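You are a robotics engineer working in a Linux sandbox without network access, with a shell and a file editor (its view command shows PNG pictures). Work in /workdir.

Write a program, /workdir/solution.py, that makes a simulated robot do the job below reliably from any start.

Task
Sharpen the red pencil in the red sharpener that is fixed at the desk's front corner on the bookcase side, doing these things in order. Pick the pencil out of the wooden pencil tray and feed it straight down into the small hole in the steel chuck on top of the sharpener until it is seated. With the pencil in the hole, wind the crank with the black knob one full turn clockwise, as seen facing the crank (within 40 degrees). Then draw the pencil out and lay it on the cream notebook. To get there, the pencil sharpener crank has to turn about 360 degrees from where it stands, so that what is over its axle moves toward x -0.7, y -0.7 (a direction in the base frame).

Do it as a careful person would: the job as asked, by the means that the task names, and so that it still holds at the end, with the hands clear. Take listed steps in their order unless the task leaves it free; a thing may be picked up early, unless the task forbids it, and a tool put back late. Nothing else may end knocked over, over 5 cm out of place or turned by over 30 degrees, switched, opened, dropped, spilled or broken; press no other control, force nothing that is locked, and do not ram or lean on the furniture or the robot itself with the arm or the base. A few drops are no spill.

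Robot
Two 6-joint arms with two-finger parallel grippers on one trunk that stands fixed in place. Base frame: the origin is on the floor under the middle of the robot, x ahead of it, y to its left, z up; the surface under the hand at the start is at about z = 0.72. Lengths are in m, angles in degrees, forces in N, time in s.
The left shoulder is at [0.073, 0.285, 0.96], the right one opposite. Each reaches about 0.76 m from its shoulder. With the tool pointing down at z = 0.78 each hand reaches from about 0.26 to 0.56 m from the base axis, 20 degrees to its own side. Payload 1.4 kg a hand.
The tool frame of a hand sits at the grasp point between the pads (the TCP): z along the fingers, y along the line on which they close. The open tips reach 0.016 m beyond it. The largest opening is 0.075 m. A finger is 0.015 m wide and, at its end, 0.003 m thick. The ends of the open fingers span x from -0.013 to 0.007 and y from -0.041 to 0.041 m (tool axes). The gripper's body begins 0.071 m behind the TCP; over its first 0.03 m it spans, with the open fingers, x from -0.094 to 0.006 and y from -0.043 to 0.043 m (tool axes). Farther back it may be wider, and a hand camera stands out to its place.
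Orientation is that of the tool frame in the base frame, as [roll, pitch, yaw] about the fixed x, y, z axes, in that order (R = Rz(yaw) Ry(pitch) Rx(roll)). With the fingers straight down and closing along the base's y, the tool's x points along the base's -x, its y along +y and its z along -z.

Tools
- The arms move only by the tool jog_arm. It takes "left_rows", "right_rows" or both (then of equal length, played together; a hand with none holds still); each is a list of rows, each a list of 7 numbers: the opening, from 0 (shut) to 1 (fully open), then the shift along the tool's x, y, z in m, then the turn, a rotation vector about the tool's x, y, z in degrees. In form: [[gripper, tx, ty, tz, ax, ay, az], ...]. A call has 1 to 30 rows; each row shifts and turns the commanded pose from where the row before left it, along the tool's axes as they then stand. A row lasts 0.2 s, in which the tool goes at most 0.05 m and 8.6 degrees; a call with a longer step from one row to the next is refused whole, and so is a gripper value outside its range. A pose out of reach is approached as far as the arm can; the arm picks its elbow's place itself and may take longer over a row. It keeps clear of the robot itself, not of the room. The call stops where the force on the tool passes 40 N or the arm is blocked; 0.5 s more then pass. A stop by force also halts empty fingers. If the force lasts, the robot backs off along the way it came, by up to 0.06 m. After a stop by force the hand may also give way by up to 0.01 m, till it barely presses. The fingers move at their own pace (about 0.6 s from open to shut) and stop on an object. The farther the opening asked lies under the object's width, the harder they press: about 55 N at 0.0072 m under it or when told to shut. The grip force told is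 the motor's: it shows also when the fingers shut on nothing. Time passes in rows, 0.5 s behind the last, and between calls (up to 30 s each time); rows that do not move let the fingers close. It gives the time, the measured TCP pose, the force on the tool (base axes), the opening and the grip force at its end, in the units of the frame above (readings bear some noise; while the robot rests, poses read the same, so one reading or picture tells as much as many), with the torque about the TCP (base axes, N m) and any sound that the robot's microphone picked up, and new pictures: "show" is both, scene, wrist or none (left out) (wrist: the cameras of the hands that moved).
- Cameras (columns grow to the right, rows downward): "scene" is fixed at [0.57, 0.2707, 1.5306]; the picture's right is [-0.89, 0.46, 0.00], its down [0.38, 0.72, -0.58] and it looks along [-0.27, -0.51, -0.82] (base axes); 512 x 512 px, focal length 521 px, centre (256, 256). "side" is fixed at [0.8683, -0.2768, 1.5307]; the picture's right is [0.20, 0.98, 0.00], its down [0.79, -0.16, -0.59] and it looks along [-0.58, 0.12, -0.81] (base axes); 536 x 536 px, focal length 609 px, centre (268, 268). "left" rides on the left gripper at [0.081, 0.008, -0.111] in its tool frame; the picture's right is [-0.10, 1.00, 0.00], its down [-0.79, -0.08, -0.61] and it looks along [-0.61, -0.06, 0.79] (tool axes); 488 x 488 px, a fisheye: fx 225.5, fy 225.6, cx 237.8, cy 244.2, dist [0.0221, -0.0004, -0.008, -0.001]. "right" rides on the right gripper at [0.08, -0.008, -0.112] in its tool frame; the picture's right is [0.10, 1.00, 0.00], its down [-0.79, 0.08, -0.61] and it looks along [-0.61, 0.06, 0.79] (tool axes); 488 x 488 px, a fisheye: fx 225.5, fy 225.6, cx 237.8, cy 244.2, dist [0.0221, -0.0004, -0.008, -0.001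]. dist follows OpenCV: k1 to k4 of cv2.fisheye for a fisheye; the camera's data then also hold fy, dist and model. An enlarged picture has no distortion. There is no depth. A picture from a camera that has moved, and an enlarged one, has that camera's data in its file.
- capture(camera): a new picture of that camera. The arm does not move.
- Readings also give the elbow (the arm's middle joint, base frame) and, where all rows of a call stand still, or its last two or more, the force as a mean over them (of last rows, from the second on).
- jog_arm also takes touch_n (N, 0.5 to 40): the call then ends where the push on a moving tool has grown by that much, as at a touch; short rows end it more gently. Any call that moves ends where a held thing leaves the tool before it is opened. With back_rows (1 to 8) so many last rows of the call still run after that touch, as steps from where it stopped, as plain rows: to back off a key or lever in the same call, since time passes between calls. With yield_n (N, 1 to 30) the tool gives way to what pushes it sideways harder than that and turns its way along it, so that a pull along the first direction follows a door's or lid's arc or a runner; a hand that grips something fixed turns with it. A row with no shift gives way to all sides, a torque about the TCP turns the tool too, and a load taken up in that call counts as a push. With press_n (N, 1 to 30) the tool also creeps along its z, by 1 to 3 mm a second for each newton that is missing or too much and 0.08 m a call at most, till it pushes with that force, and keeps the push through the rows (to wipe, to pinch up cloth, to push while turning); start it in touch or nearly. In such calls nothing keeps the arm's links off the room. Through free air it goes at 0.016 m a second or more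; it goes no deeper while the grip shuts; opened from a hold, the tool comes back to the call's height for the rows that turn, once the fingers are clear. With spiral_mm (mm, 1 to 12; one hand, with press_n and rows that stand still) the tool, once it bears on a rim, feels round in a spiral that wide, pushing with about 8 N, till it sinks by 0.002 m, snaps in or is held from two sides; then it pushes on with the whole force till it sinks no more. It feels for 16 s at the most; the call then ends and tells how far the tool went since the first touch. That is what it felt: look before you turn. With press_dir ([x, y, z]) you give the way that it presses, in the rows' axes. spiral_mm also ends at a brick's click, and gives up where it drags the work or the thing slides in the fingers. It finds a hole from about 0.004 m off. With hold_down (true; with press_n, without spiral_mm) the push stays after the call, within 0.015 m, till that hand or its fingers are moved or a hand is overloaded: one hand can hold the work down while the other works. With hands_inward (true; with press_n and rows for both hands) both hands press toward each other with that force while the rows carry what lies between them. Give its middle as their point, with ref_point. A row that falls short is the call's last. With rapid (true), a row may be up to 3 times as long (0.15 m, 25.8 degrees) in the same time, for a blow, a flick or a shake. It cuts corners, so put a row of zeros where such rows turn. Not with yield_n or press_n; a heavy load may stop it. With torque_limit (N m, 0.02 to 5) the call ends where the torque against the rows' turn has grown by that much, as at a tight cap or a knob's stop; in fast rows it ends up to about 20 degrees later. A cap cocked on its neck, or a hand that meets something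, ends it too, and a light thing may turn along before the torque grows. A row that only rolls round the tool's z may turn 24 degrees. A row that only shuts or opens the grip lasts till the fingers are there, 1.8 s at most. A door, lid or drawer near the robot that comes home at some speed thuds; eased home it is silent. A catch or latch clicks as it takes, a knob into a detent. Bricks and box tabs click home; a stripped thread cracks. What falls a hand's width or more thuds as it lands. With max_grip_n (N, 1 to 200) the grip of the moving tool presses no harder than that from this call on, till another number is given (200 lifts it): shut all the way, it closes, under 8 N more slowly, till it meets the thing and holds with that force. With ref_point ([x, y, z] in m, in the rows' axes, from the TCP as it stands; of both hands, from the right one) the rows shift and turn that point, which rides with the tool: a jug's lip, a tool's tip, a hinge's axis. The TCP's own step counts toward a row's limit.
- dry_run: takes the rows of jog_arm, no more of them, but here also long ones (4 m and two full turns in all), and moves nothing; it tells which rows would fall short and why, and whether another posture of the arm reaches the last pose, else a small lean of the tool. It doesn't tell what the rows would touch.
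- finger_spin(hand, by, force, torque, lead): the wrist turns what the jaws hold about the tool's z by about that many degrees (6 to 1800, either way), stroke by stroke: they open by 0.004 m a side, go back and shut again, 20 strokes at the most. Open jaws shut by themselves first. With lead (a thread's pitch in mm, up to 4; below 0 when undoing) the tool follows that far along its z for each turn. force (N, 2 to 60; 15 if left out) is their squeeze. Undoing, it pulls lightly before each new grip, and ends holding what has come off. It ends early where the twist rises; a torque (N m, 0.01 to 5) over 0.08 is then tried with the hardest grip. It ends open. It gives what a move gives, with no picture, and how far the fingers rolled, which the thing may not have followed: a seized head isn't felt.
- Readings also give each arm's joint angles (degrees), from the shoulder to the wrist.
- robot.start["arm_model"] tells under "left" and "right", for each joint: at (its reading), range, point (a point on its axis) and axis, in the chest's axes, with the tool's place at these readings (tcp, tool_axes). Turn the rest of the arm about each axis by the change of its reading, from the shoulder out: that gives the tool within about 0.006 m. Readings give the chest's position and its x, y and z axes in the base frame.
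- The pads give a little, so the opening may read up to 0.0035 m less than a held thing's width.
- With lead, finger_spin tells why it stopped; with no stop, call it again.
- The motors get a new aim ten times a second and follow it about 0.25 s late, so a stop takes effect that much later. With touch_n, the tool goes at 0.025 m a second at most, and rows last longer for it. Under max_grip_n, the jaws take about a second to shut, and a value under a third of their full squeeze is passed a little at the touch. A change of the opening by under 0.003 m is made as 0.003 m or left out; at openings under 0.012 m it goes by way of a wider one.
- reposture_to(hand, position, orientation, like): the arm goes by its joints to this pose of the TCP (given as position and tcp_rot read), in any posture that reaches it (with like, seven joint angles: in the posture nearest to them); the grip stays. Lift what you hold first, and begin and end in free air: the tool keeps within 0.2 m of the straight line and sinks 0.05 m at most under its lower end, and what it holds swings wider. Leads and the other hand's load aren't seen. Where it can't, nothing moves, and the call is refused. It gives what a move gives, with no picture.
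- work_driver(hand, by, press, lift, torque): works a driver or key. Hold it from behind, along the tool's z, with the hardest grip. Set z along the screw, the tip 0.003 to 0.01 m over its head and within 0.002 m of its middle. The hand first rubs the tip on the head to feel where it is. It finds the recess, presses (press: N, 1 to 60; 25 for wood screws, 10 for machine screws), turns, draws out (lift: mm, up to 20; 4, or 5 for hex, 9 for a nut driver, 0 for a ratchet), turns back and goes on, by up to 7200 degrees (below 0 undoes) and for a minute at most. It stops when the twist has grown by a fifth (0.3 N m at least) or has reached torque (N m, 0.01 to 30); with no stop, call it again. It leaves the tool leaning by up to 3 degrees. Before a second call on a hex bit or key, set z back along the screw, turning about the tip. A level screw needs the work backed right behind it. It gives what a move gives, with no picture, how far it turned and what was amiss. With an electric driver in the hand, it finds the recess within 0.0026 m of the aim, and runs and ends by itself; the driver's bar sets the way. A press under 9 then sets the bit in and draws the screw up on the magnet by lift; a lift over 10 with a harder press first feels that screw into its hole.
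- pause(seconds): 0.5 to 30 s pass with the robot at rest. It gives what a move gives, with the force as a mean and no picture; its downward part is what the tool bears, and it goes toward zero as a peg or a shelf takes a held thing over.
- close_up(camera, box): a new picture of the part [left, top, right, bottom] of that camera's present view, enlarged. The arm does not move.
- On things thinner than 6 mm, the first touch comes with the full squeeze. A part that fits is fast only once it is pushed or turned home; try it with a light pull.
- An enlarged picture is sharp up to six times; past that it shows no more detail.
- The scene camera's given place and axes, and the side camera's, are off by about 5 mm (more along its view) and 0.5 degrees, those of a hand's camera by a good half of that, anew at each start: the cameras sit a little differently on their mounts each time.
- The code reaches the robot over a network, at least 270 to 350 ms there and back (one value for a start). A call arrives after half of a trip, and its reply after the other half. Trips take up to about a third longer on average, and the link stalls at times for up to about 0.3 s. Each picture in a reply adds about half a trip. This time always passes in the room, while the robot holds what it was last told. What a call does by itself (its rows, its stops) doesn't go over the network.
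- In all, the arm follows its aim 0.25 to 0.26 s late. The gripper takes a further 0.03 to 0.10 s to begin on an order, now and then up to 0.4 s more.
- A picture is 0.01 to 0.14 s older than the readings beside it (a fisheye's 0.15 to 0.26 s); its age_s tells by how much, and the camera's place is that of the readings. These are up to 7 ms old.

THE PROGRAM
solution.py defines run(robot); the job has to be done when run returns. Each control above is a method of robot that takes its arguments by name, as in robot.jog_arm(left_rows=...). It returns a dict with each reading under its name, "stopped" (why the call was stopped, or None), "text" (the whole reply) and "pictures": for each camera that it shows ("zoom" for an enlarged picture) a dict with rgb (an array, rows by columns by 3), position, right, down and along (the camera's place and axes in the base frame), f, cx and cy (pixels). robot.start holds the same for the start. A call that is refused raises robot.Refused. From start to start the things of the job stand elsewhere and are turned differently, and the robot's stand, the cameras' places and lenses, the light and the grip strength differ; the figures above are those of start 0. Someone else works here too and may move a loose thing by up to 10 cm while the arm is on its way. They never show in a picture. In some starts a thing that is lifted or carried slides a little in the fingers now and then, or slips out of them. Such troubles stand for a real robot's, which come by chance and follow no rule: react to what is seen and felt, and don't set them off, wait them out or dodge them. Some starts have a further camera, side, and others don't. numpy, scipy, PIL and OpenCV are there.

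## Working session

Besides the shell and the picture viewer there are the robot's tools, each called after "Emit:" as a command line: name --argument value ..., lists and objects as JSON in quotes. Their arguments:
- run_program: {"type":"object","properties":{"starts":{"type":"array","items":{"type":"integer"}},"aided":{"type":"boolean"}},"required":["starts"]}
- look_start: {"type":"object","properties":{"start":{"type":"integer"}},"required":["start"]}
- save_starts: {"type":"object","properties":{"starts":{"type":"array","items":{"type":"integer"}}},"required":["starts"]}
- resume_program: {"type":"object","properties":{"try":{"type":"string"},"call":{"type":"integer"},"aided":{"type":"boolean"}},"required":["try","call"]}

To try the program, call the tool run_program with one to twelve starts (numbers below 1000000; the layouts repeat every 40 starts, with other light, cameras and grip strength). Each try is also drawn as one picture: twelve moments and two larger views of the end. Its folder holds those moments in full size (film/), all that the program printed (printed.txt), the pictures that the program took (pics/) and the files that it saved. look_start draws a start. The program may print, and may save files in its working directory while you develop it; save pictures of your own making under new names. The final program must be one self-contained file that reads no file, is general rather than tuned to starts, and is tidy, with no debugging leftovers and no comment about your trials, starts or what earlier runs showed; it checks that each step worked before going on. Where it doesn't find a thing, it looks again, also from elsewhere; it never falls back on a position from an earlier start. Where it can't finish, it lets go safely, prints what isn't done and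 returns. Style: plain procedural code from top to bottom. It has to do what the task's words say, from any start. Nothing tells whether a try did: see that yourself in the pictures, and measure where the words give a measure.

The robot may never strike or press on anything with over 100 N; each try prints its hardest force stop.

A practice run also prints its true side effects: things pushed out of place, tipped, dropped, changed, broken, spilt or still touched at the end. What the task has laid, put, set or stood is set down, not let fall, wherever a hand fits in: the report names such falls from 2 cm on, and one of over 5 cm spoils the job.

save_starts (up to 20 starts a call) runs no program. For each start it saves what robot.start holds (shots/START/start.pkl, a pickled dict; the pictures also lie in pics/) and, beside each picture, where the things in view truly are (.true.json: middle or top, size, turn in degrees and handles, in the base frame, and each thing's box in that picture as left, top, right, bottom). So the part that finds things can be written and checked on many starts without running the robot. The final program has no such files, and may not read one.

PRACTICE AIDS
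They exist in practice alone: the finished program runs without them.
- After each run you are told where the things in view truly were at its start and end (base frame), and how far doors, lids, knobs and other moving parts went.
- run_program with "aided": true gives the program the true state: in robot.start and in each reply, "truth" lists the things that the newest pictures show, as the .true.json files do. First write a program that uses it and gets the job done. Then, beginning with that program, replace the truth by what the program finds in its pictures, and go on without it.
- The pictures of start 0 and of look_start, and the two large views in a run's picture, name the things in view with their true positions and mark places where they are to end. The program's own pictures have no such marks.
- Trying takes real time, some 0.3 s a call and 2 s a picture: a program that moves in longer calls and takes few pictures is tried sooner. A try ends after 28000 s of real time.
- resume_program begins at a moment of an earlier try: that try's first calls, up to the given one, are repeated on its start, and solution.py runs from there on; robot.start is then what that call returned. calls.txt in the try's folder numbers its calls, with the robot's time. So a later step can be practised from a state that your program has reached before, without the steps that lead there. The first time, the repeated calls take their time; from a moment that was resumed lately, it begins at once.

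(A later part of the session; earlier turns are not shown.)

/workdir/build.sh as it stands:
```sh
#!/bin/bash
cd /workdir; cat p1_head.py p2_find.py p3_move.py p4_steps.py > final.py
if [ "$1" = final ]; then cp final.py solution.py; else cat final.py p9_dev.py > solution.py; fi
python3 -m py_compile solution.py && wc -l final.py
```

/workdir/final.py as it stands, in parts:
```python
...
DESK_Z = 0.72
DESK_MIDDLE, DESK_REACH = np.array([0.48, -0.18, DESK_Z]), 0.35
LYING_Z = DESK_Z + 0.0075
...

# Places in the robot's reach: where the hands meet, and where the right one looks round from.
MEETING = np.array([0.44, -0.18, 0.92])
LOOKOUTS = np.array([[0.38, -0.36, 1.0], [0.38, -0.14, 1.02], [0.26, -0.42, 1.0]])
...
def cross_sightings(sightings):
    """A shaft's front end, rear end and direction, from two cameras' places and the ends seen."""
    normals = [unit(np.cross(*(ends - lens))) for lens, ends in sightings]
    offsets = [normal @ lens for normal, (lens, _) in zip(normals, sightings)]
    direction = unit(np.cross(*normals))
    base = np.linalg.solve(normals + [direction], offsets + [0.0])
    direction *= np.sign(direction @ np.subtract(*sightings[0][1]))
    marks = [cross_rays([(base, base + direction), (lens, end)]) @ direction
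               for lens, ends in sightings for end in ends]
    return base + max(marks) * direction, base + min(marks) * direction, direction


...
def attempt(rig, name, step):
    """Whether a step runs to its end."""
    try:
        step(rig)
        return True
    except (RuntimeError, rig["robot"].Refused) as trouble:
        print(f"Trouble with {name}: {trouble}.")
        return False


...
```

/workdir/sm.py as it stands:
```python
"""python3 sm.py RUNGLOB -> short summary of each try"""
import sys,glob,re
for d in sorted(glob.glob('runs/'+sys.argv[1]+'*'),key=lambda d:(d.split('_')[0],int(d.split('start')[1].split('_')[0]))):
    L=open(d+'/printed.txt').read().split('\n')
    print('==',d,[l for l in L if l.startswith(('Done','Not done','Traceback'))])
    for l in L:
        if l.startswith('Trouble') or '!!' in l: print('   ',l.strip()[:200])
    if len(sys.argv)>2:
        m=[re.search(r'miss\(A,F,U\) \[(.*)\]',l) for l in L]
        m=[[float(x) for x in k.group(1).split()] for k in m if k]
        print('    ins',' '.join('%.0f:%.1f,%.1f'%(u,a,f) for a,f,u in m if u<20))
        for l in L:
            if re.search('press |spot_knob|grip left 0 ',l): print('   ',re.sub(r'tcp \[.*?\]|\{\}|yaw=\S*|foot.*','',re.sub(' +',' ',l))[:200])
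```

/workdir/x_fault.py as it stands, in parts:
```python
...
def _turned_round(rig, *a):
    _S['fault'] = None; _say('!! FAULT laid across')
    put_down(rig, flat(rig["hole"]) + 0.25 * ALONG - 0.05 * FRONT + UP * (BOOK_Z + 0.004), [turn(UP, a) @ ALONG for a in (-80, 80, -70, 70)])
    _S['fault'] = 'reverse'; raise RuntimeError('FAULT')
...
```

```bash
cd /workdir; python3 sm.py 026 | cut -c1-150 | uniq -c | head -n 40; for s in 6 10 12 13; do echo == $s; grep -A12 "> put_down" runs/026_start$s/printed.txt | grep "press\|grip" | sed 's/tcp \[[^]]*\]//; s/held ([^)]*)//; s/{}//' | cut -c1-200; done
```

```text
      1 == runs/026_start6 ['Done: the pencil is sharpened and lies on the notebook.']
      1     46.8  !! FAULT skew 35
      2     Trouble with feeding the pencil into the sharpener: the left hand's views of the pencil do not agree.
      1 == runs/026_start10 ['Done: the pencil is sharpened and lies on the notebook.']
      1     39.4  !! FAULT laid across
      1     Trouble with feeding the pencil into the sharpener: FAULT.
      1     67.9    !! FAULT reverse
      1     Trouble with feeding the pencil into the sharpener: the pencil is out of reach.
      1 == runs/026_start11 ['Done: the pencil is sharpened and lies on the notebook.']
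      1     38.1  !! FAULT skew -15
      1 == runs/026_start12 ['Done: the pencil is sharpened and lies on the notebook.']
      1     250.6  !! FAULT skew -15
      1 == runs/026_start13 ['Done: the pencil is sharpened and lies on the notebook.']
      1     260.3  !! FAULT skew 35
== 6
  90.3    press right (3 4)   tip [0.342,-0.1718,0.748] F [-2.2, 0.0, 8.5]  | centre=[0.363, -0.159, 0.755] yaw=55.0 tilt=65 foot_top_z=[0.718, 0.792]
  92.4    grip right 0.3 0.0225 0.0 [-1.6, 0.1, 2.0]
  98.8    grip right 1.0 0.0749 0.1 [0.1, 1.7, -2.3]
 356.7    press right (3 4)   tip [0.4957,-0.1624,0.7308] F [-5.6, -1.9, 5.7]  | centre=[0.489, -0.185, 0.744] yaw=115.0 tilt=89 foot_top_z=[0.739, 0.75]
 357.8    grip right 0.3 0.0227 0.1 [-3.4, -2.1, 6.3]
== 10
  50.9    press right (3 4)   tip [0.4258,-0.1578,0.7286] F [-2.8, -2.0, 6.1]  | centre=[0.45, -0.172, 0.736] yaw=-7.0 tilt=88 foot_top_z=[0.73, 0.742]
  52.1    grip right 0.3 0.0223 0.1 [-3.0, -1.2, 5.4]
  58.2    grip right 0.53 0.0394 0.1 [0.9, -0.2, -2.3]
 327.4    press right (3 4)   tip [0.5364,-0.1651,0.7313] F [-4.8, -1.8, 6.6]  | centre=[0.524, -0.183, 0.745] yaw=-55.0 tilt=91 foot_top_z=[0.74, 0.749]
 328.6    grip right 0.3 0.0227 0.1 [-3.3, -1.3, 4.2]
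== 12
 262.6    press right (3 4)   tip [0.4752,-0.175,0.7329] F [-5.0, -1.9, 6.1]  | centre=[0.476, -0.194, 0.755] yaw=-168.0 tilt=104 foot_top_z=[0.731, 0.779]
 264.3    grip right 0.3 0.0221 0.2 [-5.3, -3.1, 0.0]
== 13
 282.4    press right (3 4)   tip [0.5029,-0.109,0.7413] F [-2.6, -0.4, 4.8]  | centre=[0.507, -0.14, 0.748] yaw=30.0 tilt=79 foot_top_z=[0.728, 0.768]
 283.7    grip right 0.3 0.0231 0.3 [-2.3, -0.7, 3.0]
```

```bash
cd /workdir && sed -i 's/DESK_MIDDLE/SEARCH_MIDDLE/g; s/DESK_REACH/SEARCH_REACH/g' p[1-4]_*.py && python3 - <<'EOF'
def sub(path, a, b, n=1):
    s=open(path).read(); assert s.count(a)==n, (path, a, s.count(a)); open(path,'w').write(s.replace(a,b))
sub('p1_head.py', '''SEARCH_MIDDLE, SEARCH_REACH = np.array([0.48, -0.18, DESK_Z]), 0.35
''', '')
sub('p1_head.py', '''# Places in the robot's reach: where the hands meet, and where the right one looks round from.
''', '''# Places in the robot's reach: the area to search, where the hands meet, and where the right one
# looks round from.
SEARCH_MIDDLE, SEARCH_REACH = np.array([0.48, -0.18, DESK_Z]), 0.35
''')
sub('p4_steps.py', 'except (RuntimeError, rig["robot"].Refused) as trouble:', 'except (RuntimeError, np.linalg.LinAlgError, rig["robot"].Refused) as trouble:')
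sub('p3_move.py', '''                                for lens''' if False else '''               for lens, ends in sightings for end in ends]''', '''             for lens, ends in sightings for end in ends]''')
sub('x_fault.py', '(-80, 80, -70, 70)', '(-120, -115, -110)')
EOF
./build.sh && awk 'length>108{print FILENAME": "FNR": "length}' final.py; sed 's/= PLAN/= {10:"reverse2"}/' x_fault.py >> solution.py && python3 -m py_compile solution.py
```

```text
1036 final.py
final.py: 417: 111
final.py: 604: 111
final.py: 790: 113
final.py: 879: 109
```

Emit:
run_program --starts '[10,43,57,59,61,66,67]' --aided true

```text
start 10: the program ran to its end; ended at 411 s after 345 calls; force stops 0; side effects: none; picture: runs/027_start10/film.png
truly, at the start (base frame, m): pencil middle [0.631, -0.281, 0.728], turned -135.0 degrees; sharpener hole top [0.587, 0.035, 0.802], turned -135.0 degrees; pencil sharpener crank middle [0.52, 0.067, 0.786], turned to 0.0 degrees (shut 0.0, open 360.0); stamp book middle [0.516, -0.173, 0.726], turned 112.0 degrees; music box lid middle [0.298, -0.468, 0.796], turned to -0.0 degrees (shut 0.0, open 100.0); alarm clock hour button middle [0.19, -0.552, 0.782], slid to -0.0 (shut 0.0, open 0.002); alarm clock minute button middle [0.162, -0.57, 0.782], slid to -0.0 (shut 0.0, open 0.002); music box crank middle [0.237, -0.427, 0.758], turned to 0.1 degrees (shut 0.0, open 360.0); alarm switch middle [0.128, -0.592, 0.787], slid to 0.0 (shut 0.0, open 0.016); music box middle [0.3, -0.47, 0.755], turned -135.0 degrees; alarm clock middle [0.152, -0.576, 0.75], turned -147.0 degrees; snake plant middle [0.29, -0.686, 0.97], turned 45.0 degrees; coin purse middle [0.343, -0.301, 0.733]; shavings drawer middle [0.575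, 0.047, 0.74], slid to 0.0 (shut 0.0, open 0.051); desk calendar middle [0.545, -0.466, 0.785], turned -135.0 degrees; receipt drawer middle [0.196, -0.496, 0.626], slid to 0.0 (shut 0.0, open 0.296)
truly, at the end (base frame, m): pencil middle [0.524, -0.182, 0.736], turned -119.0 degrees; sharpener hole top [0.587, 0.035, 0.802], turned -135.0 degrees; pencil sharpener crank middle [0.52, 0.067, 0.785], turned to 363.2 degrees (shut 0.0, open 360.0); stamp book middle [0.514, -0.172, 0.726], turned 113.0 degrees; pencil middle [0.618, -0.268, 0.728], turned -134.0 degrees; pencil tray middle [0.631, -0.283, 0.726], turned 46.0 degrees; coin purse middle [0.343, -0.301, 0.733]; pencil middle [0.647, -0.296, 0.728], turned -134.0 degrees; letter drawer middle [0.508, -0.182, 0.624], slid to 0.0 (shut 0.0, open 0.296); shavings drawer middle [0.575, 0.047, 0.74], slid to 0.0 (shut 0.0, open 0.051); desk calendar middle [0.545, -0.466, 0.785], turned -135.0 degrees; guide book middle [0.795, -0.216, 0.815], turned -135.0 degrees; guide book middle [0.817, -0.195, 0.815], turned -135.0 degrees; music box lid middle [0.298, -0.468, 0.796], turned to -0.0 degrees (shut 0.0, open 100.0); guide book middle [0.838, -0.173, 0.815], turned -135.0 degrees; music box middle [0.3, -0.47, 0.755], turned -135.0 degrees
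truly, parts that move: pencil sharpener crank turns from 0 (shut) to 360 (open) degrees: 0 at the start, 0 to 363.2 on the way, 363.2 at the end; music box lid turns from 0 (shut) to 100 (open) degrees: -0 at the start, -0 to -0 on the way, -0 at the end; alarm clock hour button slides from 0 (shut) to 2 (open) mm: -0 at the start, -0 to -0 on the way, -0 at the end; alarm clock minute button slides from 0 (shut) to 2 (open) mm: -0 at the start, -0 to -0 on the way, -0 at the end; music box crank turns from 0 (shut) to 360 (open) degrees: 0.1 at the start, 0.1 to 0.1 on the way, 0.1 at the end; alarm switch slides from 0 (shut) to 16 (open) mm: 0 at the start, 0 to 0 on the way, 0 at the end; shavings drawer slides from 0 (shut) to 51 (open) mm: 0 at the start, 0 to 0 on the way, 0 at the end; receipt drawer slides from 0 (shut) to 296 (open) mm: 0 at the start, 0 to 0 on the way, 0 at the end
.7275] [-0.4848,-0.8746,0.]) score 0.95 | centre=[0.524, -0.182, 0.736] yaw=-119.0 tilt=90 foot_top_z=[0.732, 0.739]
 409.1  trace_shaft right [[0.4958,-0.2382,0.7275],[0.5678,-0.1083,0.7275]] score 0.95 | centre=[0.524, -0.182, 0.736] yaw=-119.0 tilt=90 foot_top_z=[0.732, 0.739]
 409.1  cone_contrast 0.4925 
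 409.1  cone_contrast 0.05977 
Done: the pencil is sharpened and lies on the notebook.
                                                                                                                                                                                                                                                                                                                                                                                                                                                                                                                                                                                                                                                                                                                                                                                                                                                                                                                                                                                                                                                                                                                                                                                                                                                                                                                                                                                                                                                                                                                                                                                                                                                                                                                                                                                                                                                                                                                                                                                                                                                                                                                                                                                    .

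start 43: the program ran to its end; ended at 265 s after 223 calls; force stops 0; side effects: none; picture: runs/027_start43/film.png
truly, at the start (base frame, m): pencil middle [0.647, -0.266, 0.728], turned -135.0 degrees; sharpener hole top [0.587, 0.035, 0.802], turned -135.0 degrees; pencil sharpener crank middle [0.52, 0.067, 0.786], turned to 0.0 degrees (shut 0.0, open 360.0); stamp book middle [0.537, -0.159, 0.726], turned -102.0 degrees; coin purse middle [0.343, -0.301, 0.733]; music box crank middle [0.237, -0.427, 0.758], turned to 0.1 degrees (shut 0.0, open 360.0); music box lid middle [0.298, -0.468, 0.796], turned to -0.0 degrees (shut 0.0, open 100.0); music box middle [0.3, -0.47, 0.755], turned -135.0 degrees; shavings drawer middle [0.575, 0.047, 0.74], slid to 0.0 (shut 0.0, open 0.051); letter drawer middle [0.508, -0.182, 0.624], slid to 0.0 (shut 0.0, open 0.296); pencil middle [0.632, -0.252, 0.728], turned -135.0 degrees; desk calendar middle [0.561, -0.451, 0.785], turned -135.0 degrees; alarm clock hour button middle [0.19, -0.552, 0.782], slid to -0.0 (shut 0.0, open 0.002)
truly, at the end (base frame, m): pencil middle [0.543, -0.164, 0.736], turned 44.0 degrees; sharpener hole top [0.587, 0.035, 0.802], turned -135.0 degrees; pencil sharpener crank middle [0.52, 0.067, 0.781], turned to 371.4 degrees (shut 0.0, open 360.0); stamp book middle [0.539, -0.158, 0.726], turned -103.0 degrees; pencil middle [0.633, -0.251, 0.728], turned -135.0 degrees; pencil tray middle [0.646, -0.267, 0.726], turned 45.0 degrees; pencil middle [0.661, -0.28, 0.728], turned -135.0 degrees; coin purse middle [0.343, -0.301, 0.733]; letter drawer middle [0.508, -0.182, 0.624], slid to 0.0 (shut 0.0, open 0.296); shavings drawer middle [0.575, 0.047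, 0.74], slid to 0.0 (shut 0.0, open 0.051); guide book middle [0.795, -0.216, 0.815], turned -135.0 degrees; desk calendar middle [0.561, -0.451, 0.785], turned -135.0 degrees; guide book middle [0.817, -0.195, 0.815], turned -135.0 degrees; guide book middle [0.838, -0.173, 0.815], turned -135.0 degrees; music box lid middle [0.298, -0.468, 0.796], turned to -0.0 degrees (shut 0.0, open 100.0); music box middle [0.3, -0.47, 0.755], turned -135.0 degrees
truly, parts that move: pencil sharpener crank turns from 0 (shut) to 360 (open) degrees: 0 at the start, 0 to 371.4 on the way, 371.4 at the end; music box crank turns from 0 (shut) to 360 (open) degrees: 0.1 at the start, 0.1 to 0.1 on the way, 0.1 at the end; music box lid turns from 0 (shut) to 100 (open) degrees: -0 at the start, -0 to -0 on the way, -0 at the end; shavings drawer slides from 0 (shut) to 51 (open) mm: 0 at the start, 0 to 0 on the way, 0 at the end; letter drawer slides from 0 (shut) to 296 (open) mm: 0 at the start, 0 to 0 on the way, 0 at the end; alarm clock hour button slides from 0 (shut) to 2 (open) mm: -0 at the start, -0 to -0 on the way, -0 at the end
1603,0.7275] [0.7071,-0.7071,0.]) score 0.90 | centre=[0.543, -0.164, 0.736] yaw=44.0 tilt=90 foot_top_z=[0.73, 0.741]
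 263.4  trace_shaft right [[0.596,-0.2096,0.7275],[0.4918,-0.1044,0.7275]] score 0.90 | centre=[0.543, -0.164, 0.736] yaw=44.0 tilt=90 foot_top_z=[0.73, 0.741]
 263.4  cone_contrast 0.4574 
 263.4  cone_contrast 0.0003004 
Done: the pencil is sharpened and lies on the notebook.
                                                                                                                                                                                                                                                                                                                                                                                                                                                                                                                                                                                                                                                                                                                                                                                                                                                                                                                                                                                                                                                                                                                                                                                                                                                                                                                                                                                                                                                                                                                                                                                                                                                                                                                                                                                                                                                                                                                                                                                                                                                                                                                                                                                    .

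start 57: the program ran to its end; ended at 261 s after 224 calls; force stops 0; side effects: none; picture: runs/027_start57/film.png
truly, at the start (base frame, m): pencil middle [0.642, -0.271, 0.728], turned -135.0 degrees; sharpener hole top [0.587, 0.035, 0.802], turned -135.0 degrees; pencil sharpener crank middle [0.52, 0.067, 0.786], turned to 0.0 degrees (shut 0.0, open 360.0); stamp book middle [0.54, -0.157, 0.726], turned 129.0 degrees; music box lid middle [0.298, -0.468, 0.796], turned to -0.0 degrees (shut 0.0, open 100.0); alarm clock hour button middle [0.19, -0.552, 0.782], slid to -0.0 (shut 0.0, open 0.002); alarm clock minute button middle [0.162, -0.57, 0.782], slid to -0.0 (shut 0.0, open 0.002); music box crank middle [0.237, -0.427, 0.758], turned to 0.1 degrees (shut 0.0, open 360.0); alarm switch middle [0.128, -0.592, 0.787], slid to 0.0 (shut 0.0, open 0.016); music box middle [0.3, -0.47, 0.755], turned -135.0 degrees; alarm clock middle [0.152, -0.576, 0.75], turned -147.0 degrees; snake plant middle [0.29, -0.686, 0.97], turned 45.0 degrees; coin purse middle [0.343, -0.301, 0.733]; receipt drawer middle [0.196, -0.496, 0.626], slid to 0.0 (shut 0.0, open 0.296); desk calendar middle [0.556, -0.455, 0.785], turned -135.0 degrees; shavings drawer middle [0.575, 0.047, 0.74], slid to 0.0 (shut 0.0, open 0.051)
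truly, at the end (base frame, m): pencil middle [0.545, -0.155, 0.736], turned -25.0 degrees; sharpener hole top [0.587, 0.035, 0.802], turned -135.0 degrees; pencil sharpener crank middle [0.52, 0.067, 0.781], turned to 370.8 degrees (shut 0.0, open 360.0); stamp book middle [0.538, -0.155, 0.726], turned 129.0 degrees; pencil middle [0.629, -0.257, 0.728], turned -135.0 degrees; pencil tray middle [0.643, -0.272, 0.726], turned 45.0 degrees; pencil middle [0.657, -0.285, 0.728], turned -135.0 degrees; letter drawer middle [0.508, -0.182, 0.624], slid to 0.0 (shut 0.0, open 0.296); coin purse middle [0.343, -0.301, 0.733]; shavings drawer middle [0.575, 0.047, 0.74], slid to 0.0 (shut 0.0, open 0.051); guide book middle [0.795, -0.216, 0.815], turned -135.0 degrees; guide book middle [0.817, -0.195, 0.815], turned -135.0 degrees; desk calendar middle [0.556, -0.455, 0.785], turned -135.0 degrees; guide book middle [0.838, -0.173, 0.815], turned -135.0 degrees; music box lid middle [0.298, -0.468, 0.796], turned to -0.0 degrees (shut 0.0, open 100.0); music box middle [0.3, -0.47, 0.755], turned -135.0 degrees
truly, parts that move: pencil sharpener crank turns from 0 (shut) to 360 (open) degrees: 0 at the start, 0 to 370.8 on the way, 370.8 at the end; music box lid turns from 0 (shut) to 100 (open) degrees: -0 at the start, -0 to -0 on the way, -0 at the end; alarm clock hour button slides from 0 (shut) to 2 (open) mm: -0 at the start, -0 to -0 on the way, -0 at the end; alarm clock minute button slides from 0 (shut) to 2 (open) mm: -0 at the start, -0 to -0 on the way, -0 at the end; music box crank turns from 0 (shut) to 360 (open) degrees: 0.1 at the start, 0.1 to 0.1 on the way, 0.1 at the end; alarm switch slides from 0 (shut) to 16 (open) mm: 0 at the start, 0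 to 0 on the way, 0 at the end; receipt drawer slides from 0 (shut) to 296 (open) mm: 0 at the start, 0 to 0 on the way, 0 at the end; shavings drawer slides from 0 (shut) to 51 (open) mm: 0 at the start, 0 to 0 on the way, 0 at the end
8,0.7275] [-0.4226,-0.9063,0.]) score 0.97 | centre=[0.545, -0.155, 0.736] yaw=-25.0 tilt=90 foot_top_z=[0.73, 0.741]
 259.6  trace_shaft right [[0.5222,-0.2116,0.7275],[0.5852,-0.0732,0.7275]] score 0.97 | centre=[0.545, -0.155, 0.736] yaw=-25.0 tilt=90 foot_top_z=[0.73, 0.741]
 259.6  cone_contrast 0.4393 
 259.6  cone_contrast -0.03604 
Done: the pencil is sharpened and lies on the notebook.
                                                                                                                                                                                                                                                                                                                                                                                                                                                                                                                                                                                                                                                                                                                                                                                                                                                                                                                                                                                                                                                                                                                                                                                                                                                                                                                                                                                                                                                                                                                                                                                                                                                                                                                                                                                                                                     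                                                                                                                                                                                                                                                                                                                                               .

start 59: the program ran to its end; ended at 266 s after 218 calls; force stops 0; side effects: none; picture: runs/027_start59/film.png
truly, at the start (base frame, m): pencil middle [0.632, -0.319, 0.728], turned -135.0 degrees; sharpener hole top [0.587, 0.035, 0.802], turned -135.0 degrees; pencil sharpener crank middle [0.52, 0.067, 0.786], turned to 0.0 degrees (shut 0.0, open 360.0); stamp book middle [0.481, -0.231, 0.726], turned 86.0 degrees; music box lid middle [0.298, -0.468, 0.796], turned to -0.0 degrees (shut 0.0, open 100.0); alarm clock hour button middle [0.19, -0.552, 0.782], slid to -0.0 (shut 0.0, open 0.002); alarm clock minute button middle [0.162, -0.57, 0.782], slid to -0.0 (shut 0.0, open 0.002); music box crank middle [0.237, -0.427, 0.758], turned to 0.1 degrees (shut 0.0, open 360.0); alarm switch middle [0.128, -0.592, 0.787], slid to 0.0 (shut 0.0, open 0.016); music box middle [0.3, -0.47, 0.755], turned -135.0 degrees; alarm clock middle [0.152, -0.576, 0.75], turned -147.0 degrees; snake plant middle [0.29, -0.686, 0.97], turned 45.0 degrees; coin purse middle [0.343, -0.301, 0.733]; desk calendar middle [0.546, -0.504, 0.785], turned -135.0 degrees; receipt drawer middle [0.196, -0.496, 0.626], slid to 0.0 (shut 0.0, open 0.296); shavings drawer middle [0.575, 0.047, 0.74], slid to 0.0 (shut 0.0, open 0.051)
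truly, at the end (base frame, m): pencil middle [0.478, -0.237, 0.736], turned -157.0 degrees; sharpener hole top [0.587, 0.035, 0.802], turned -135.0 degrees; pencil sharpener crank middle [0.52, 0.067, 0.783], turned to 366.5 degrees (shut 0.0, open 360.0); stamp book middle [0.481, -0.23, 0.726], turned 86.0 degrees; pencil middle [0.621, -0.308, 0.728], turned -135.0 degrees; coin purse middle [0.343, -0.301, 0.733]; pencil tray middle [0.635, -0.323, 0.726], turned 46.0 degrees; pencil middle [0.651, -0.336, 0.728], turned -133.0 degrees; letter drawer middle [0.508, -0.182, 0.624], slid to 0.0 (shut 0.0, open 0.296); shavings drawer middle [0.575, 0.047, 0.74], slid to 0.0 (shut 0.0, open 0.051); guide book middle [0.795, -0.216, 0.815], turned -135.0 degrees; desk calendar middle [0.546, -0.504, 0.785], turned -135.0 degrees; guide book middle [0.817, -0.195, 0.815], turned -135.0 degrees; music box lid middle [0.298, -0.468, 0.796], turned to -0.0 degrees (shut 0.0, open 100.0); guide book middle [0.838, -0.173, 0.815], turned -135.0 degrees; music box middle [0.3, -0.47, 0.755], turned -135.0 degrees
truly, parts that move: pencil sharpener crank turns from 0 (shut) to 360 (open) degrees: 0 at the start, 0 to 366.5 on the way, 366.5 at the end; music box lid turns from 0 (shut) to 100 (open) degrees: -0 at the start, -0 to -0 on the way, -0 at the end; alarm clock hour button slides from 0 (shut) to 2 (open) mm: -0 at the start, -0 to -0 on the way, -0 at the end; alarm clock minute button slides from 0 (shut) to 2 (open) mm: -0 at the start, -0 to -0 on the way, -0 at the end; music box crank turns from 0 (shut) to 360 (open) degrees: 0.1 at the start, 0.1 to 0.1 on the way, 0.1 at the end; alarm switch slides from 0 (shut) to 16 (open) mm: 0 at the start, 0 to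 0 on the way, 0 at the end; receipt drawer slides from 0 (shut) to 296 (open) mm: 0 at the start, 0 to 0 on the way, 0 at the end; shavings drawer slides from 0 (shut) to 51 (open) mm: 0 at the start, 0 to 0 on the way, 0 at the end
7275] [-0.9205,-0.3907,0.]) score 0.94 | centre=[0.478, -0.237, 0.736] yaw=-157.0 tilt=90 foot_top_z=[0.732, 0.739]
 264.7  trace_shaft right [[0.4192,-0.2546,0.7275],[0.5574,-0.1975,0.7275]] score 0.94 | centre=[0.478, -0.237, 0.736] yaw=-157.0 tilt=90 foot_top_z=[0.732, 0.739]
 264.7  cone_contrast 0.3064 
 264.7  cone_contrast -0.00937 
Done: the pencil is sharpened and lies on the notebook.
                                                                                                                                                                                                                                                                                                                                                                                                                                                                                                                                                                                                                                                                                                                                                                                                                                                                                                                                                                                                                                                                                                                                                                                                                                                                                                                                                                                                                                                                                                                                                                                                                                                                                                                                                                                                                                        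                                                                                                                                                                                                                                                                                                                                            .

start 61: the program ran to its end; ended at 269 s after 227 calls; force stops 0; side effects: none; picture: runs/027_start61/film.png
truly, at the start (base frame, m): pencil middle [0.607, -0.305, 0.728], turned -135.0 degrees; sharpener hole top [0.552, 0.0, 0.802], turned -135.0 degrees; pencil sharpener crank middle [0.484, 0.031, 0.786], turned to 0.0 degrees (shut 0.0, open 360.0); stamp book middle [0.484, -0.221, 0.726], turned 6.0 degrees; music box lid middle [0.263, -0.504, 0.796], turned to -0.0 degrees (shut 0.0, open 100.0); music box crank middle [0.201, -0.463, 0.758], turned to 0.1 degrees (shut 0.0, open 360.0); alarm clock hour button middle [0.154, -0.587, 0.782], slid to -0.0 (shut 0.0, open 0.002); music box middle [0.265, -0.506, 0.755], turned -135.0 degrees; alarm clock minute button middle [0.127, -0.605, 0.782], slid to -0.0 (shut 0.0, open 0.002); alarm switch middle [0.093, -0.627, 0.787], slid to 0.0 (shut 0.0, open 0.016); alarm clock middle [0.117, -0.612, 0.75], turned -147.0 degrees; snake plant middle [0.254, -0.721, 0.97], turned 45.0 degrees; coin purse middle [0.308, -0.336, 0.733]; desk calendar middle [0.521, -0.49, 0.785], turned -135.0 degrees; receipt drawer middle [0.161, -0.531, 0.626], slid to 0.0 (shut 0.0, open 0.296); shavings drawer middle [0.54, 0.012, 0.74], slid to 0.0 (shut 0.0, open 0.051)
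truly, at the end (base frame, m): pencil middle [0.492, -0.229, 0.736], turned -52.0 degrees; sharpener hole top [0.552, 0.0, 0.802], turned -135.0 degrees; pencil sharpener crank middle [0.485, 0.032, 0.79], turned to 350.2 degrees (shut 0.0, open 360.0); stamp book middle [0.484, -0.221, 0.726], turned 6.0 degrees; pencil middle [0.595, -0.292, 0.728], turned -135.0 degrees; pencil tray middle [0.608, -0.307, 0.726], turned 45.0 degrees; pencil middle [0.622, -0.32, 0.728], turned -135.0 degrees; shavings drawer middle [0.54, 0.012, 0.74], slid to 0.0 (shut 0.0, open 0.051); guide book middle [0.76, -0.251, 0.815], turned -135.0 degrees; letter drawer middle [0.472, -0.218, 0.624], slid to 0.0 (shut 0.0, open 0.296); coin purse middle [0.308, -0.336, 0.733]; guide book middle [0.781, -0.23, 0.815], turned -135.0 degrees; desk calendar middle [0.521, -0.49, 0.785], turned -135.0 degrees; guide book middle [0.803, -0.209, 0.815], turned -135.0 degrees; music box lid middle [0.263, -0.504, 0.796], turned to -0.0 degrees (shut 0.0, open 100.0); music box middle [0.265, -0.506, 0.755], turned -135.0 degrees
truly, parts that move: pencil sharpener crank turns from 0 (shut) to 360 (open) degrees: 0 at the start, 0 to 350.2 on the way, 350.2 at the end; music box lid turns from 0 (shut) to 100 (open) degrees: -0 at the start, -0 to -0 on the way, -0 at the end; music box crank turns from 0 (shut) to 360 (open) degrees: 0.1 at the start, 0.1 to 0.1 on the way, 0.1 at the end; alarm clock hour button slides from 0 (shut) to 2 (open) mm: -0 at the start, -0 to -0 on the way, -0 at the end; alarm clock minute button slides from 0 (shut) to 2 (open) mm: -0 at the start, -0 to -0 on the way, -0 at the end; alarm switch slides from 0 (shut) to 16 (open) mm: 0 at the start, 0 to 0 on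 the way, 0 at the end; receipt drawer slides from 0 (shut) to 296 (open) mm: 0 at the start, 0 to 0 on the way, 0 at the end; shavings drawer slides from 0 (shut) to 51 (open) mm: 0 at the start, 0 to 0 on the way, 0 at the end
0.7275] [0.6018,-0.7986,0.]) score 0.95 | centre=[0.492, -0.229, 0.736] yaw=-52.0 tilt=90 foot_top_z=[0.732, 0.739]
 267.4  trace_shaft right [[0.5373,-0.2778,0.7275],[0.4457,-0.1591,0.7275]] score 0.95 | centre=[0.492, -0.229, 0.736] yaw=-52.0 tilt=90 foot_top_z=[0.732, 0.739]
 267.4  cone_contrast 0.5787 
 267.4  cone_contrast -0.009071 
Done: the pencil is sharpened and lies on the notebook.
                                                                                                                                                                                                                                                                                                                                                                                                                                                                                                                                                                                                                                                                                                                                                                                                                                                                                                                                                                                                                                                                                                                                                                                                                                                                                                                                                                                                                                                                                                                                                                                                                                                                                                                                                                                                                                             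                                                                                                                                                                                                                                                                                                                                       .

start 66: the program ran to its end; ended at 278 s after 219 calls; force stops 0; side effects: none; picture: runs/027_start66/film.png
truly, at the start (base frame, m): pencil middle [0.618, -0.295, 0.728], turned -135.0 degrees; sharpener hole top [0.552, 0.0, 0.802], turned -135.0 degrees; pencil sharpener crank middle [0.484, 0.031, 0.786], turned to 0.0 degrees (shut 0.0, open 360.0); stamp book middle [0.525, -0.168, 0.726], turned -167.0 degrees; coin purse middle [0.308, -0.336, 0.733]; music box lid middle [0.263, -0.504, 0.796], turned to -0.0 degrees (shut 0.0, open 100.0); music box crank middle [0.201, -0.463, 0.758], turned to 0.1 degrees (shut 0.0, open 360.0); music box middle [0.265, -0.506, 0.755], turned -135.0 degrees; shavings drawer middle [0.54, 0.012, 0.74], slid to 0.0 (shut 0.0, open 0.051); desk calendar middle [0.532, -0.48, 0.785], turned -135.0 degrees; pencil middle [0.603, -0.28, 0.728], turned -135.0 degrees; letter drawer middle [0.472, -0.218, 0.624], slid to 0.0 (shut 0.0, open 0.296); pencil tray middle [0.617, -0.296, 0.726], turned 45.0 degrees; alarm clock hour button middle [0.154, -0.587, 0.782], slid to -0.0 (shut 0.0, open 0.002); pencil middle [0.632, -0.309, 0.728], turned -135.0 degrees; alarm clock minute button middle [0.127, -0.605, 0.782], slid to -0.0 (shut 0.0, open 0.002)
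truly, at the end (base frame, m): pencil middle [0.516, -0.159, 0.736], turned 131.0 degrees; sharpener hole top [0.552, 0.0, 0.802], turned -135.0 degrees; pencil sharpener crank middle [0.485, 0.032, 0.782], turned to 368.3 degrees (shut 0.0, open 360.0); stamp book middle [0.527, -0.167, 0.726], turned -167.0 degrees; pencil middle [0.604, -0.281, 0.728], turned -135.0 degrees; pencil tray middle [0.617, -0.296, 0.726], turned 45.0 degrees; pencil middle [0.632, -0.309, 0.728], turned -135.0 degrees; shavings drawer middle [0.54, 0.012, 0.74], slid to 0.0 (shut 0.0, open 0.051); letter drawer middle [0.472, -0.218, 0.624], slid to 0.0 (shut 0.0, open 0.296); guide book middle [0.76, -0.251, 0.815], turned -135.0 degrees; guide book middle [0.781, -0.23, 0.815], turned -135.0 degrees; coin purse middle [0.308, -0.336, 0.733]; guide book middle [0.803, -0.209, 0.815], turned -135.0 degrees; desk calendar middle [0.532, -0.48, 0.785], turned -135.0 degrees; music box lid middle [0.263, -0.504, 0.796], turned to -0.0 degrees (shut 0.0, open 100.0); music box middle [0.265, -0.506, 0.755], turned -135.0 degrees
truly, parts that move: pencil sharpener crank turns from 0 (shut) to 360 (open) degrees: 0 at the start, 0 to 368.3 on the way, 368.3 at the end; music box lid turns from 0 (shut) to 100 (open) degrees: -0 at the start, -0 to -0 on the way, -0 at the end; music box crank turns from 0 (shut) to 360 (open) degrees: 0.1 at the start, 0.1 to 0.1 on the way, 0.1 at the end; shavings drawer slides from 0 (shut) to 51 (open) mm: 0 at the start, 0 to 0 on the way, 0 at the end; letter drawer slides from 0 (shut) to 296 (open) mm: 0 at the start, 0 to 0 on the way, 0 at the end; alarm clock hour button slides from 0 (shut) to 2 (open) mm: -0 at the start, -0 to -0 on the way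, -0 at the end; alarm clock minute button slides from 0 (shut) to 2 (open) mm: -0 at the start, -0 to -0 on the way, -0 at the end
47,0.7275] [0.6561,-0.7547,0.]) score 0.96 | centre=[0.516, -0.159, 0.736] yaw=131.0 tilt=90 foot_top_z=[0.732, 0.739]
 276.4  trace_shaft right [[0.5729,-0.2081,0.7275],[0.4736,-0.093,0.7275]] score 0.96 | centre=[0.516, -0.159, 0.736] yaw=131.0 tilt=90 foot_top_z=[0.732, 0.739]
 276.4  cone_contrast 0.04211 
 276.4  cone_contrast 0.3757 
Done: the pencil is sharpened and lies on the notebook.
                                                                                                                                                                                                                                                                                                                                                                                                                                                                                                                                                                                                                                                                                                                                                                                                                                                                                                                                                                                                                                                                                                                                                                                                                                                                                                                                                                                                                                                                                                                                                                                                                                                                                                                                                                                                                                                                                                                                              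                                                                                                                                                                                                                                      .

start 67: the program ran to its end; ended at 274 s after 220 calls; force stops 0; side effects: none; picture: runs/027_start67/film.png
truly, at the start (base frame, m): pencil middle [0.603, -0.36, 0.728], turned -135.0 degrees; sharpener hole top [0.552, 0.0, 0.802], turned -135.0 degrees; pencil sharpener crank middle [0.484, 0.031, 0.786], turned to 0.0 degrees (shut 0.0, open 360.0); stamp book middle [0.51, -0.183, 0.726], turned -132.0 degrees; music box lid middle [0.263, -0.504, 0.796], turned to -0.0 degrees (shut 0.0, open 100.0); alarm clock hour button middle [0.154, -0.587, 0.782], slid to -0.0 (shut 0.0, open 0.002); music box crank middle [0.201, -0.463, 0.758], turned to 0.1 degrees (shut 0.0, open 360.0); alarm clock minute button middle [0.127, -0.605, 0.782], slid to -0.0 (shut 0.0, open 0.002); music box middle [0.265, -0.506, 0.755], turned -135.0 degrees; alarm switch middle [0.093, -0.627, 0.787], slid to 0.0 (shut 0.0, open 0.016); alarm clock middle [0.117, -0.612, 0.75], turned -147.0 degrees; snake plant middle [0.254, -0.721, 0.97], turned 45.0 degrees; coin purse middle [0.308, -0.336, 0.733]; desk calendar middle [0.517, -0.545, 0.785], turned -135.0 degrees; receipt drawer middle [0.161, -0.531, 0.626], slid to 0.0 (shut 0.0, open 0.296); shavings drawer middle [0.54, 0.012, 0.74], slid to 0.0 (shut 0.0, open 0.051)
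truly, at the end (base frame, m): pencil middle [0.518, -0.185, 0.736], turned 16.0 degrees; sharpener hole top [0.552, 0.0, 0.802], turned -135.0 degrees; pencil sharpener crank middle [0.485, 0.032, 0.781], turned to 371.5 degrees (shut 0.0, open 360.0); stamp book middle [0.516, -0.181, 0.726], turned -132.0 degrees; pencil middle [0.59, -0.348, 0.728], turned -135.0 degrees; pencil tray middle [0.606, -0.364, 0.726], turned 47.0 degrees; shavings drawer middle [0.54, 0.012, 0.74], slid to 0.0 (shut 0.0, open 0.051); letter drawer middle [0.472, -0.218, 0.624], slid to 0.0 (shut 0.0, open 0.296); pencil middle [0.622, -0.378, 0.728], turned -134.0 degrees; coin purse middle [0.308, -0.336, 0.733]; guide book middle [0.76, -0.251, 0.815], turned -135.0 degrees; guide book middle [0.781, -0.23, 0.815], turned -135.0 degrees; guide book middle [0.803, -0.209, 0.815], turned -135.0 degrees; desk calendar middle [0.517, -0.545, 0.785], turned -135.0 degrees; music box lid middle [0.263, -0.504, 0.796], turned to -0.0 degrees (shut 0.0, open 100.0); music box middle [0.265, -0.506, 0.755], turned -135.0 degrees
truly, parts that move: pencil sharpener crank turns from 0 (shut) to 360 (open) degrees: 0 at the start, 0 to 373.8 on the way, 371.5 at the end; music box lid turns from 0 (shut) to 100 (open) degrees: -0 at the start, -0 to -0 on the way, -0 at the end; alarm clock hour button slides from 0 (shut) to 2 (open) mm: -0 at the start, -0 to -0 on the way, -0 at the end; music box crank turns from 0 (shut) to 360 (open) degrees: 0.1 at the start, 0.1 to 0.1 on the way, 0.1 at the end; alarm clock minute button slides from 0 (shut) to 2 (open) mm: -0 at the start, -0 to -0 on the way, -0 at the end; alarm switch slides from 0 (shut) to 16 (open) mm: 0 at the start, 0 to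 0 on the way, 0 at the end; receipt drawer slides from 0 (shut) to 296 (open) mm: 0 at the start, 0 to 0 on the way, 0 at the end; shavings drawer slides from 0 (shut) to 51 (open) mm: 0 at the start, 0 to 0 on the way, 0 at the end
799,0.7275] [0.2588,-0.9659,0.]) score 0.91 | centre=[0.518, -0.185, 0.736] yaw=16.0 tilt=90 foot_top_z=[0.73, 0.741]
 271.8  trace_shaft right [[0.5397,-0.2482,0.7275],[0.5006,-0.1054,0.7275]] score 0.91 | centre=[0.518, -0.185, 0.736] yaw=16.0 tilt=90 foot_top_z=[0.73, 0.741]
 271.8  cone_contrast 0.4575 
 271.8  cone_contrast -0.002427 
Done: the pencil is sharpened and lies on the notebook.
                                                                                                                                                                                                                                                                                                                                                                                                                                                                                                                                                                                                                                                                                                                                                                                                                                                                                                                                                                                                                                                                                                                                                                                                                                                                                                                                                                                                                                                                                                                                                                                                                                                                                                                                                                                                                                        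                                                                                                                                                                                                                                                                                                                                            .
```

```bash
cd /workdir && ls && python3 sm.py 027 | head -80; cat build.sh
```

```text
__pycache__
build.sh
dv.py
e1.py
e2.py
e3.py
e4.py
ehead.py
final.py
geo.py
kin.py
lib0.py
lib1.py
mont.py
old
ov.py
p1_head.py
p2_find.py
p3_move.py
p4_steps.py
p9_dev.py
pics
runs
shots
show.py
sm.py
sm2.py
solution.py
start0
summ.py
t1.py
t10.py
t11.py
t12.py
t13.py
t14.py
t15.py
t16.py
t17.py
t2.py
t3.py
t4.py
t5.py
t6.py
t7.py
t8.py
t9.py
v
x_crank.py
x_fault.py
x_pick.py
x_resume.py
x_slip.py
== runs/027_start10 ['Done: the pencil is sharpened and lies on the notebook.']
    37.8    !! stopped in row 3 (right hand): the held thing left the tool; the commanded pose is now the measured one heard: thud
    Trouble with feeding the pencil into the sharpener: the pencil left the right hand.
    81.6  !! FAULT laid across
    Trouble with feeding the pencil into the sharpener: FAULT.
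    112.4    !! FAULT reverse
    Trouble with feeding the pencil into the sharpener: the pencil is no longer where it was.
== runs/027_start43 ['Done: the pencil is sharpened and lies on the notebook.']
== runs/027_start57 ['Done: the pencil is sharpened and lies on the notebook.']
== runs/027_start59 ['Done: the pencil is sharpened and lies on the notebook.']
== runs/027_start61 ['Done: the pencil is sharpened and lies on the notebook.']
== runs/027_start66 ['Done: the pencil is sharpened and lies on the notebook.']
== runs/027_start67 ['Done: the pencil is sharpened and lies on the notebook.']
#!/bin/bash
cd /workdir; cat p1_head.py p2_find.py p3_move.py p4_steps.py > final.py
if [ "$1" = final ]; then cp final.py solution.py; else cat final.py p9_dev.py > solution.py; fi
python3 -m py_compile solution.py && wc -l final.py
```

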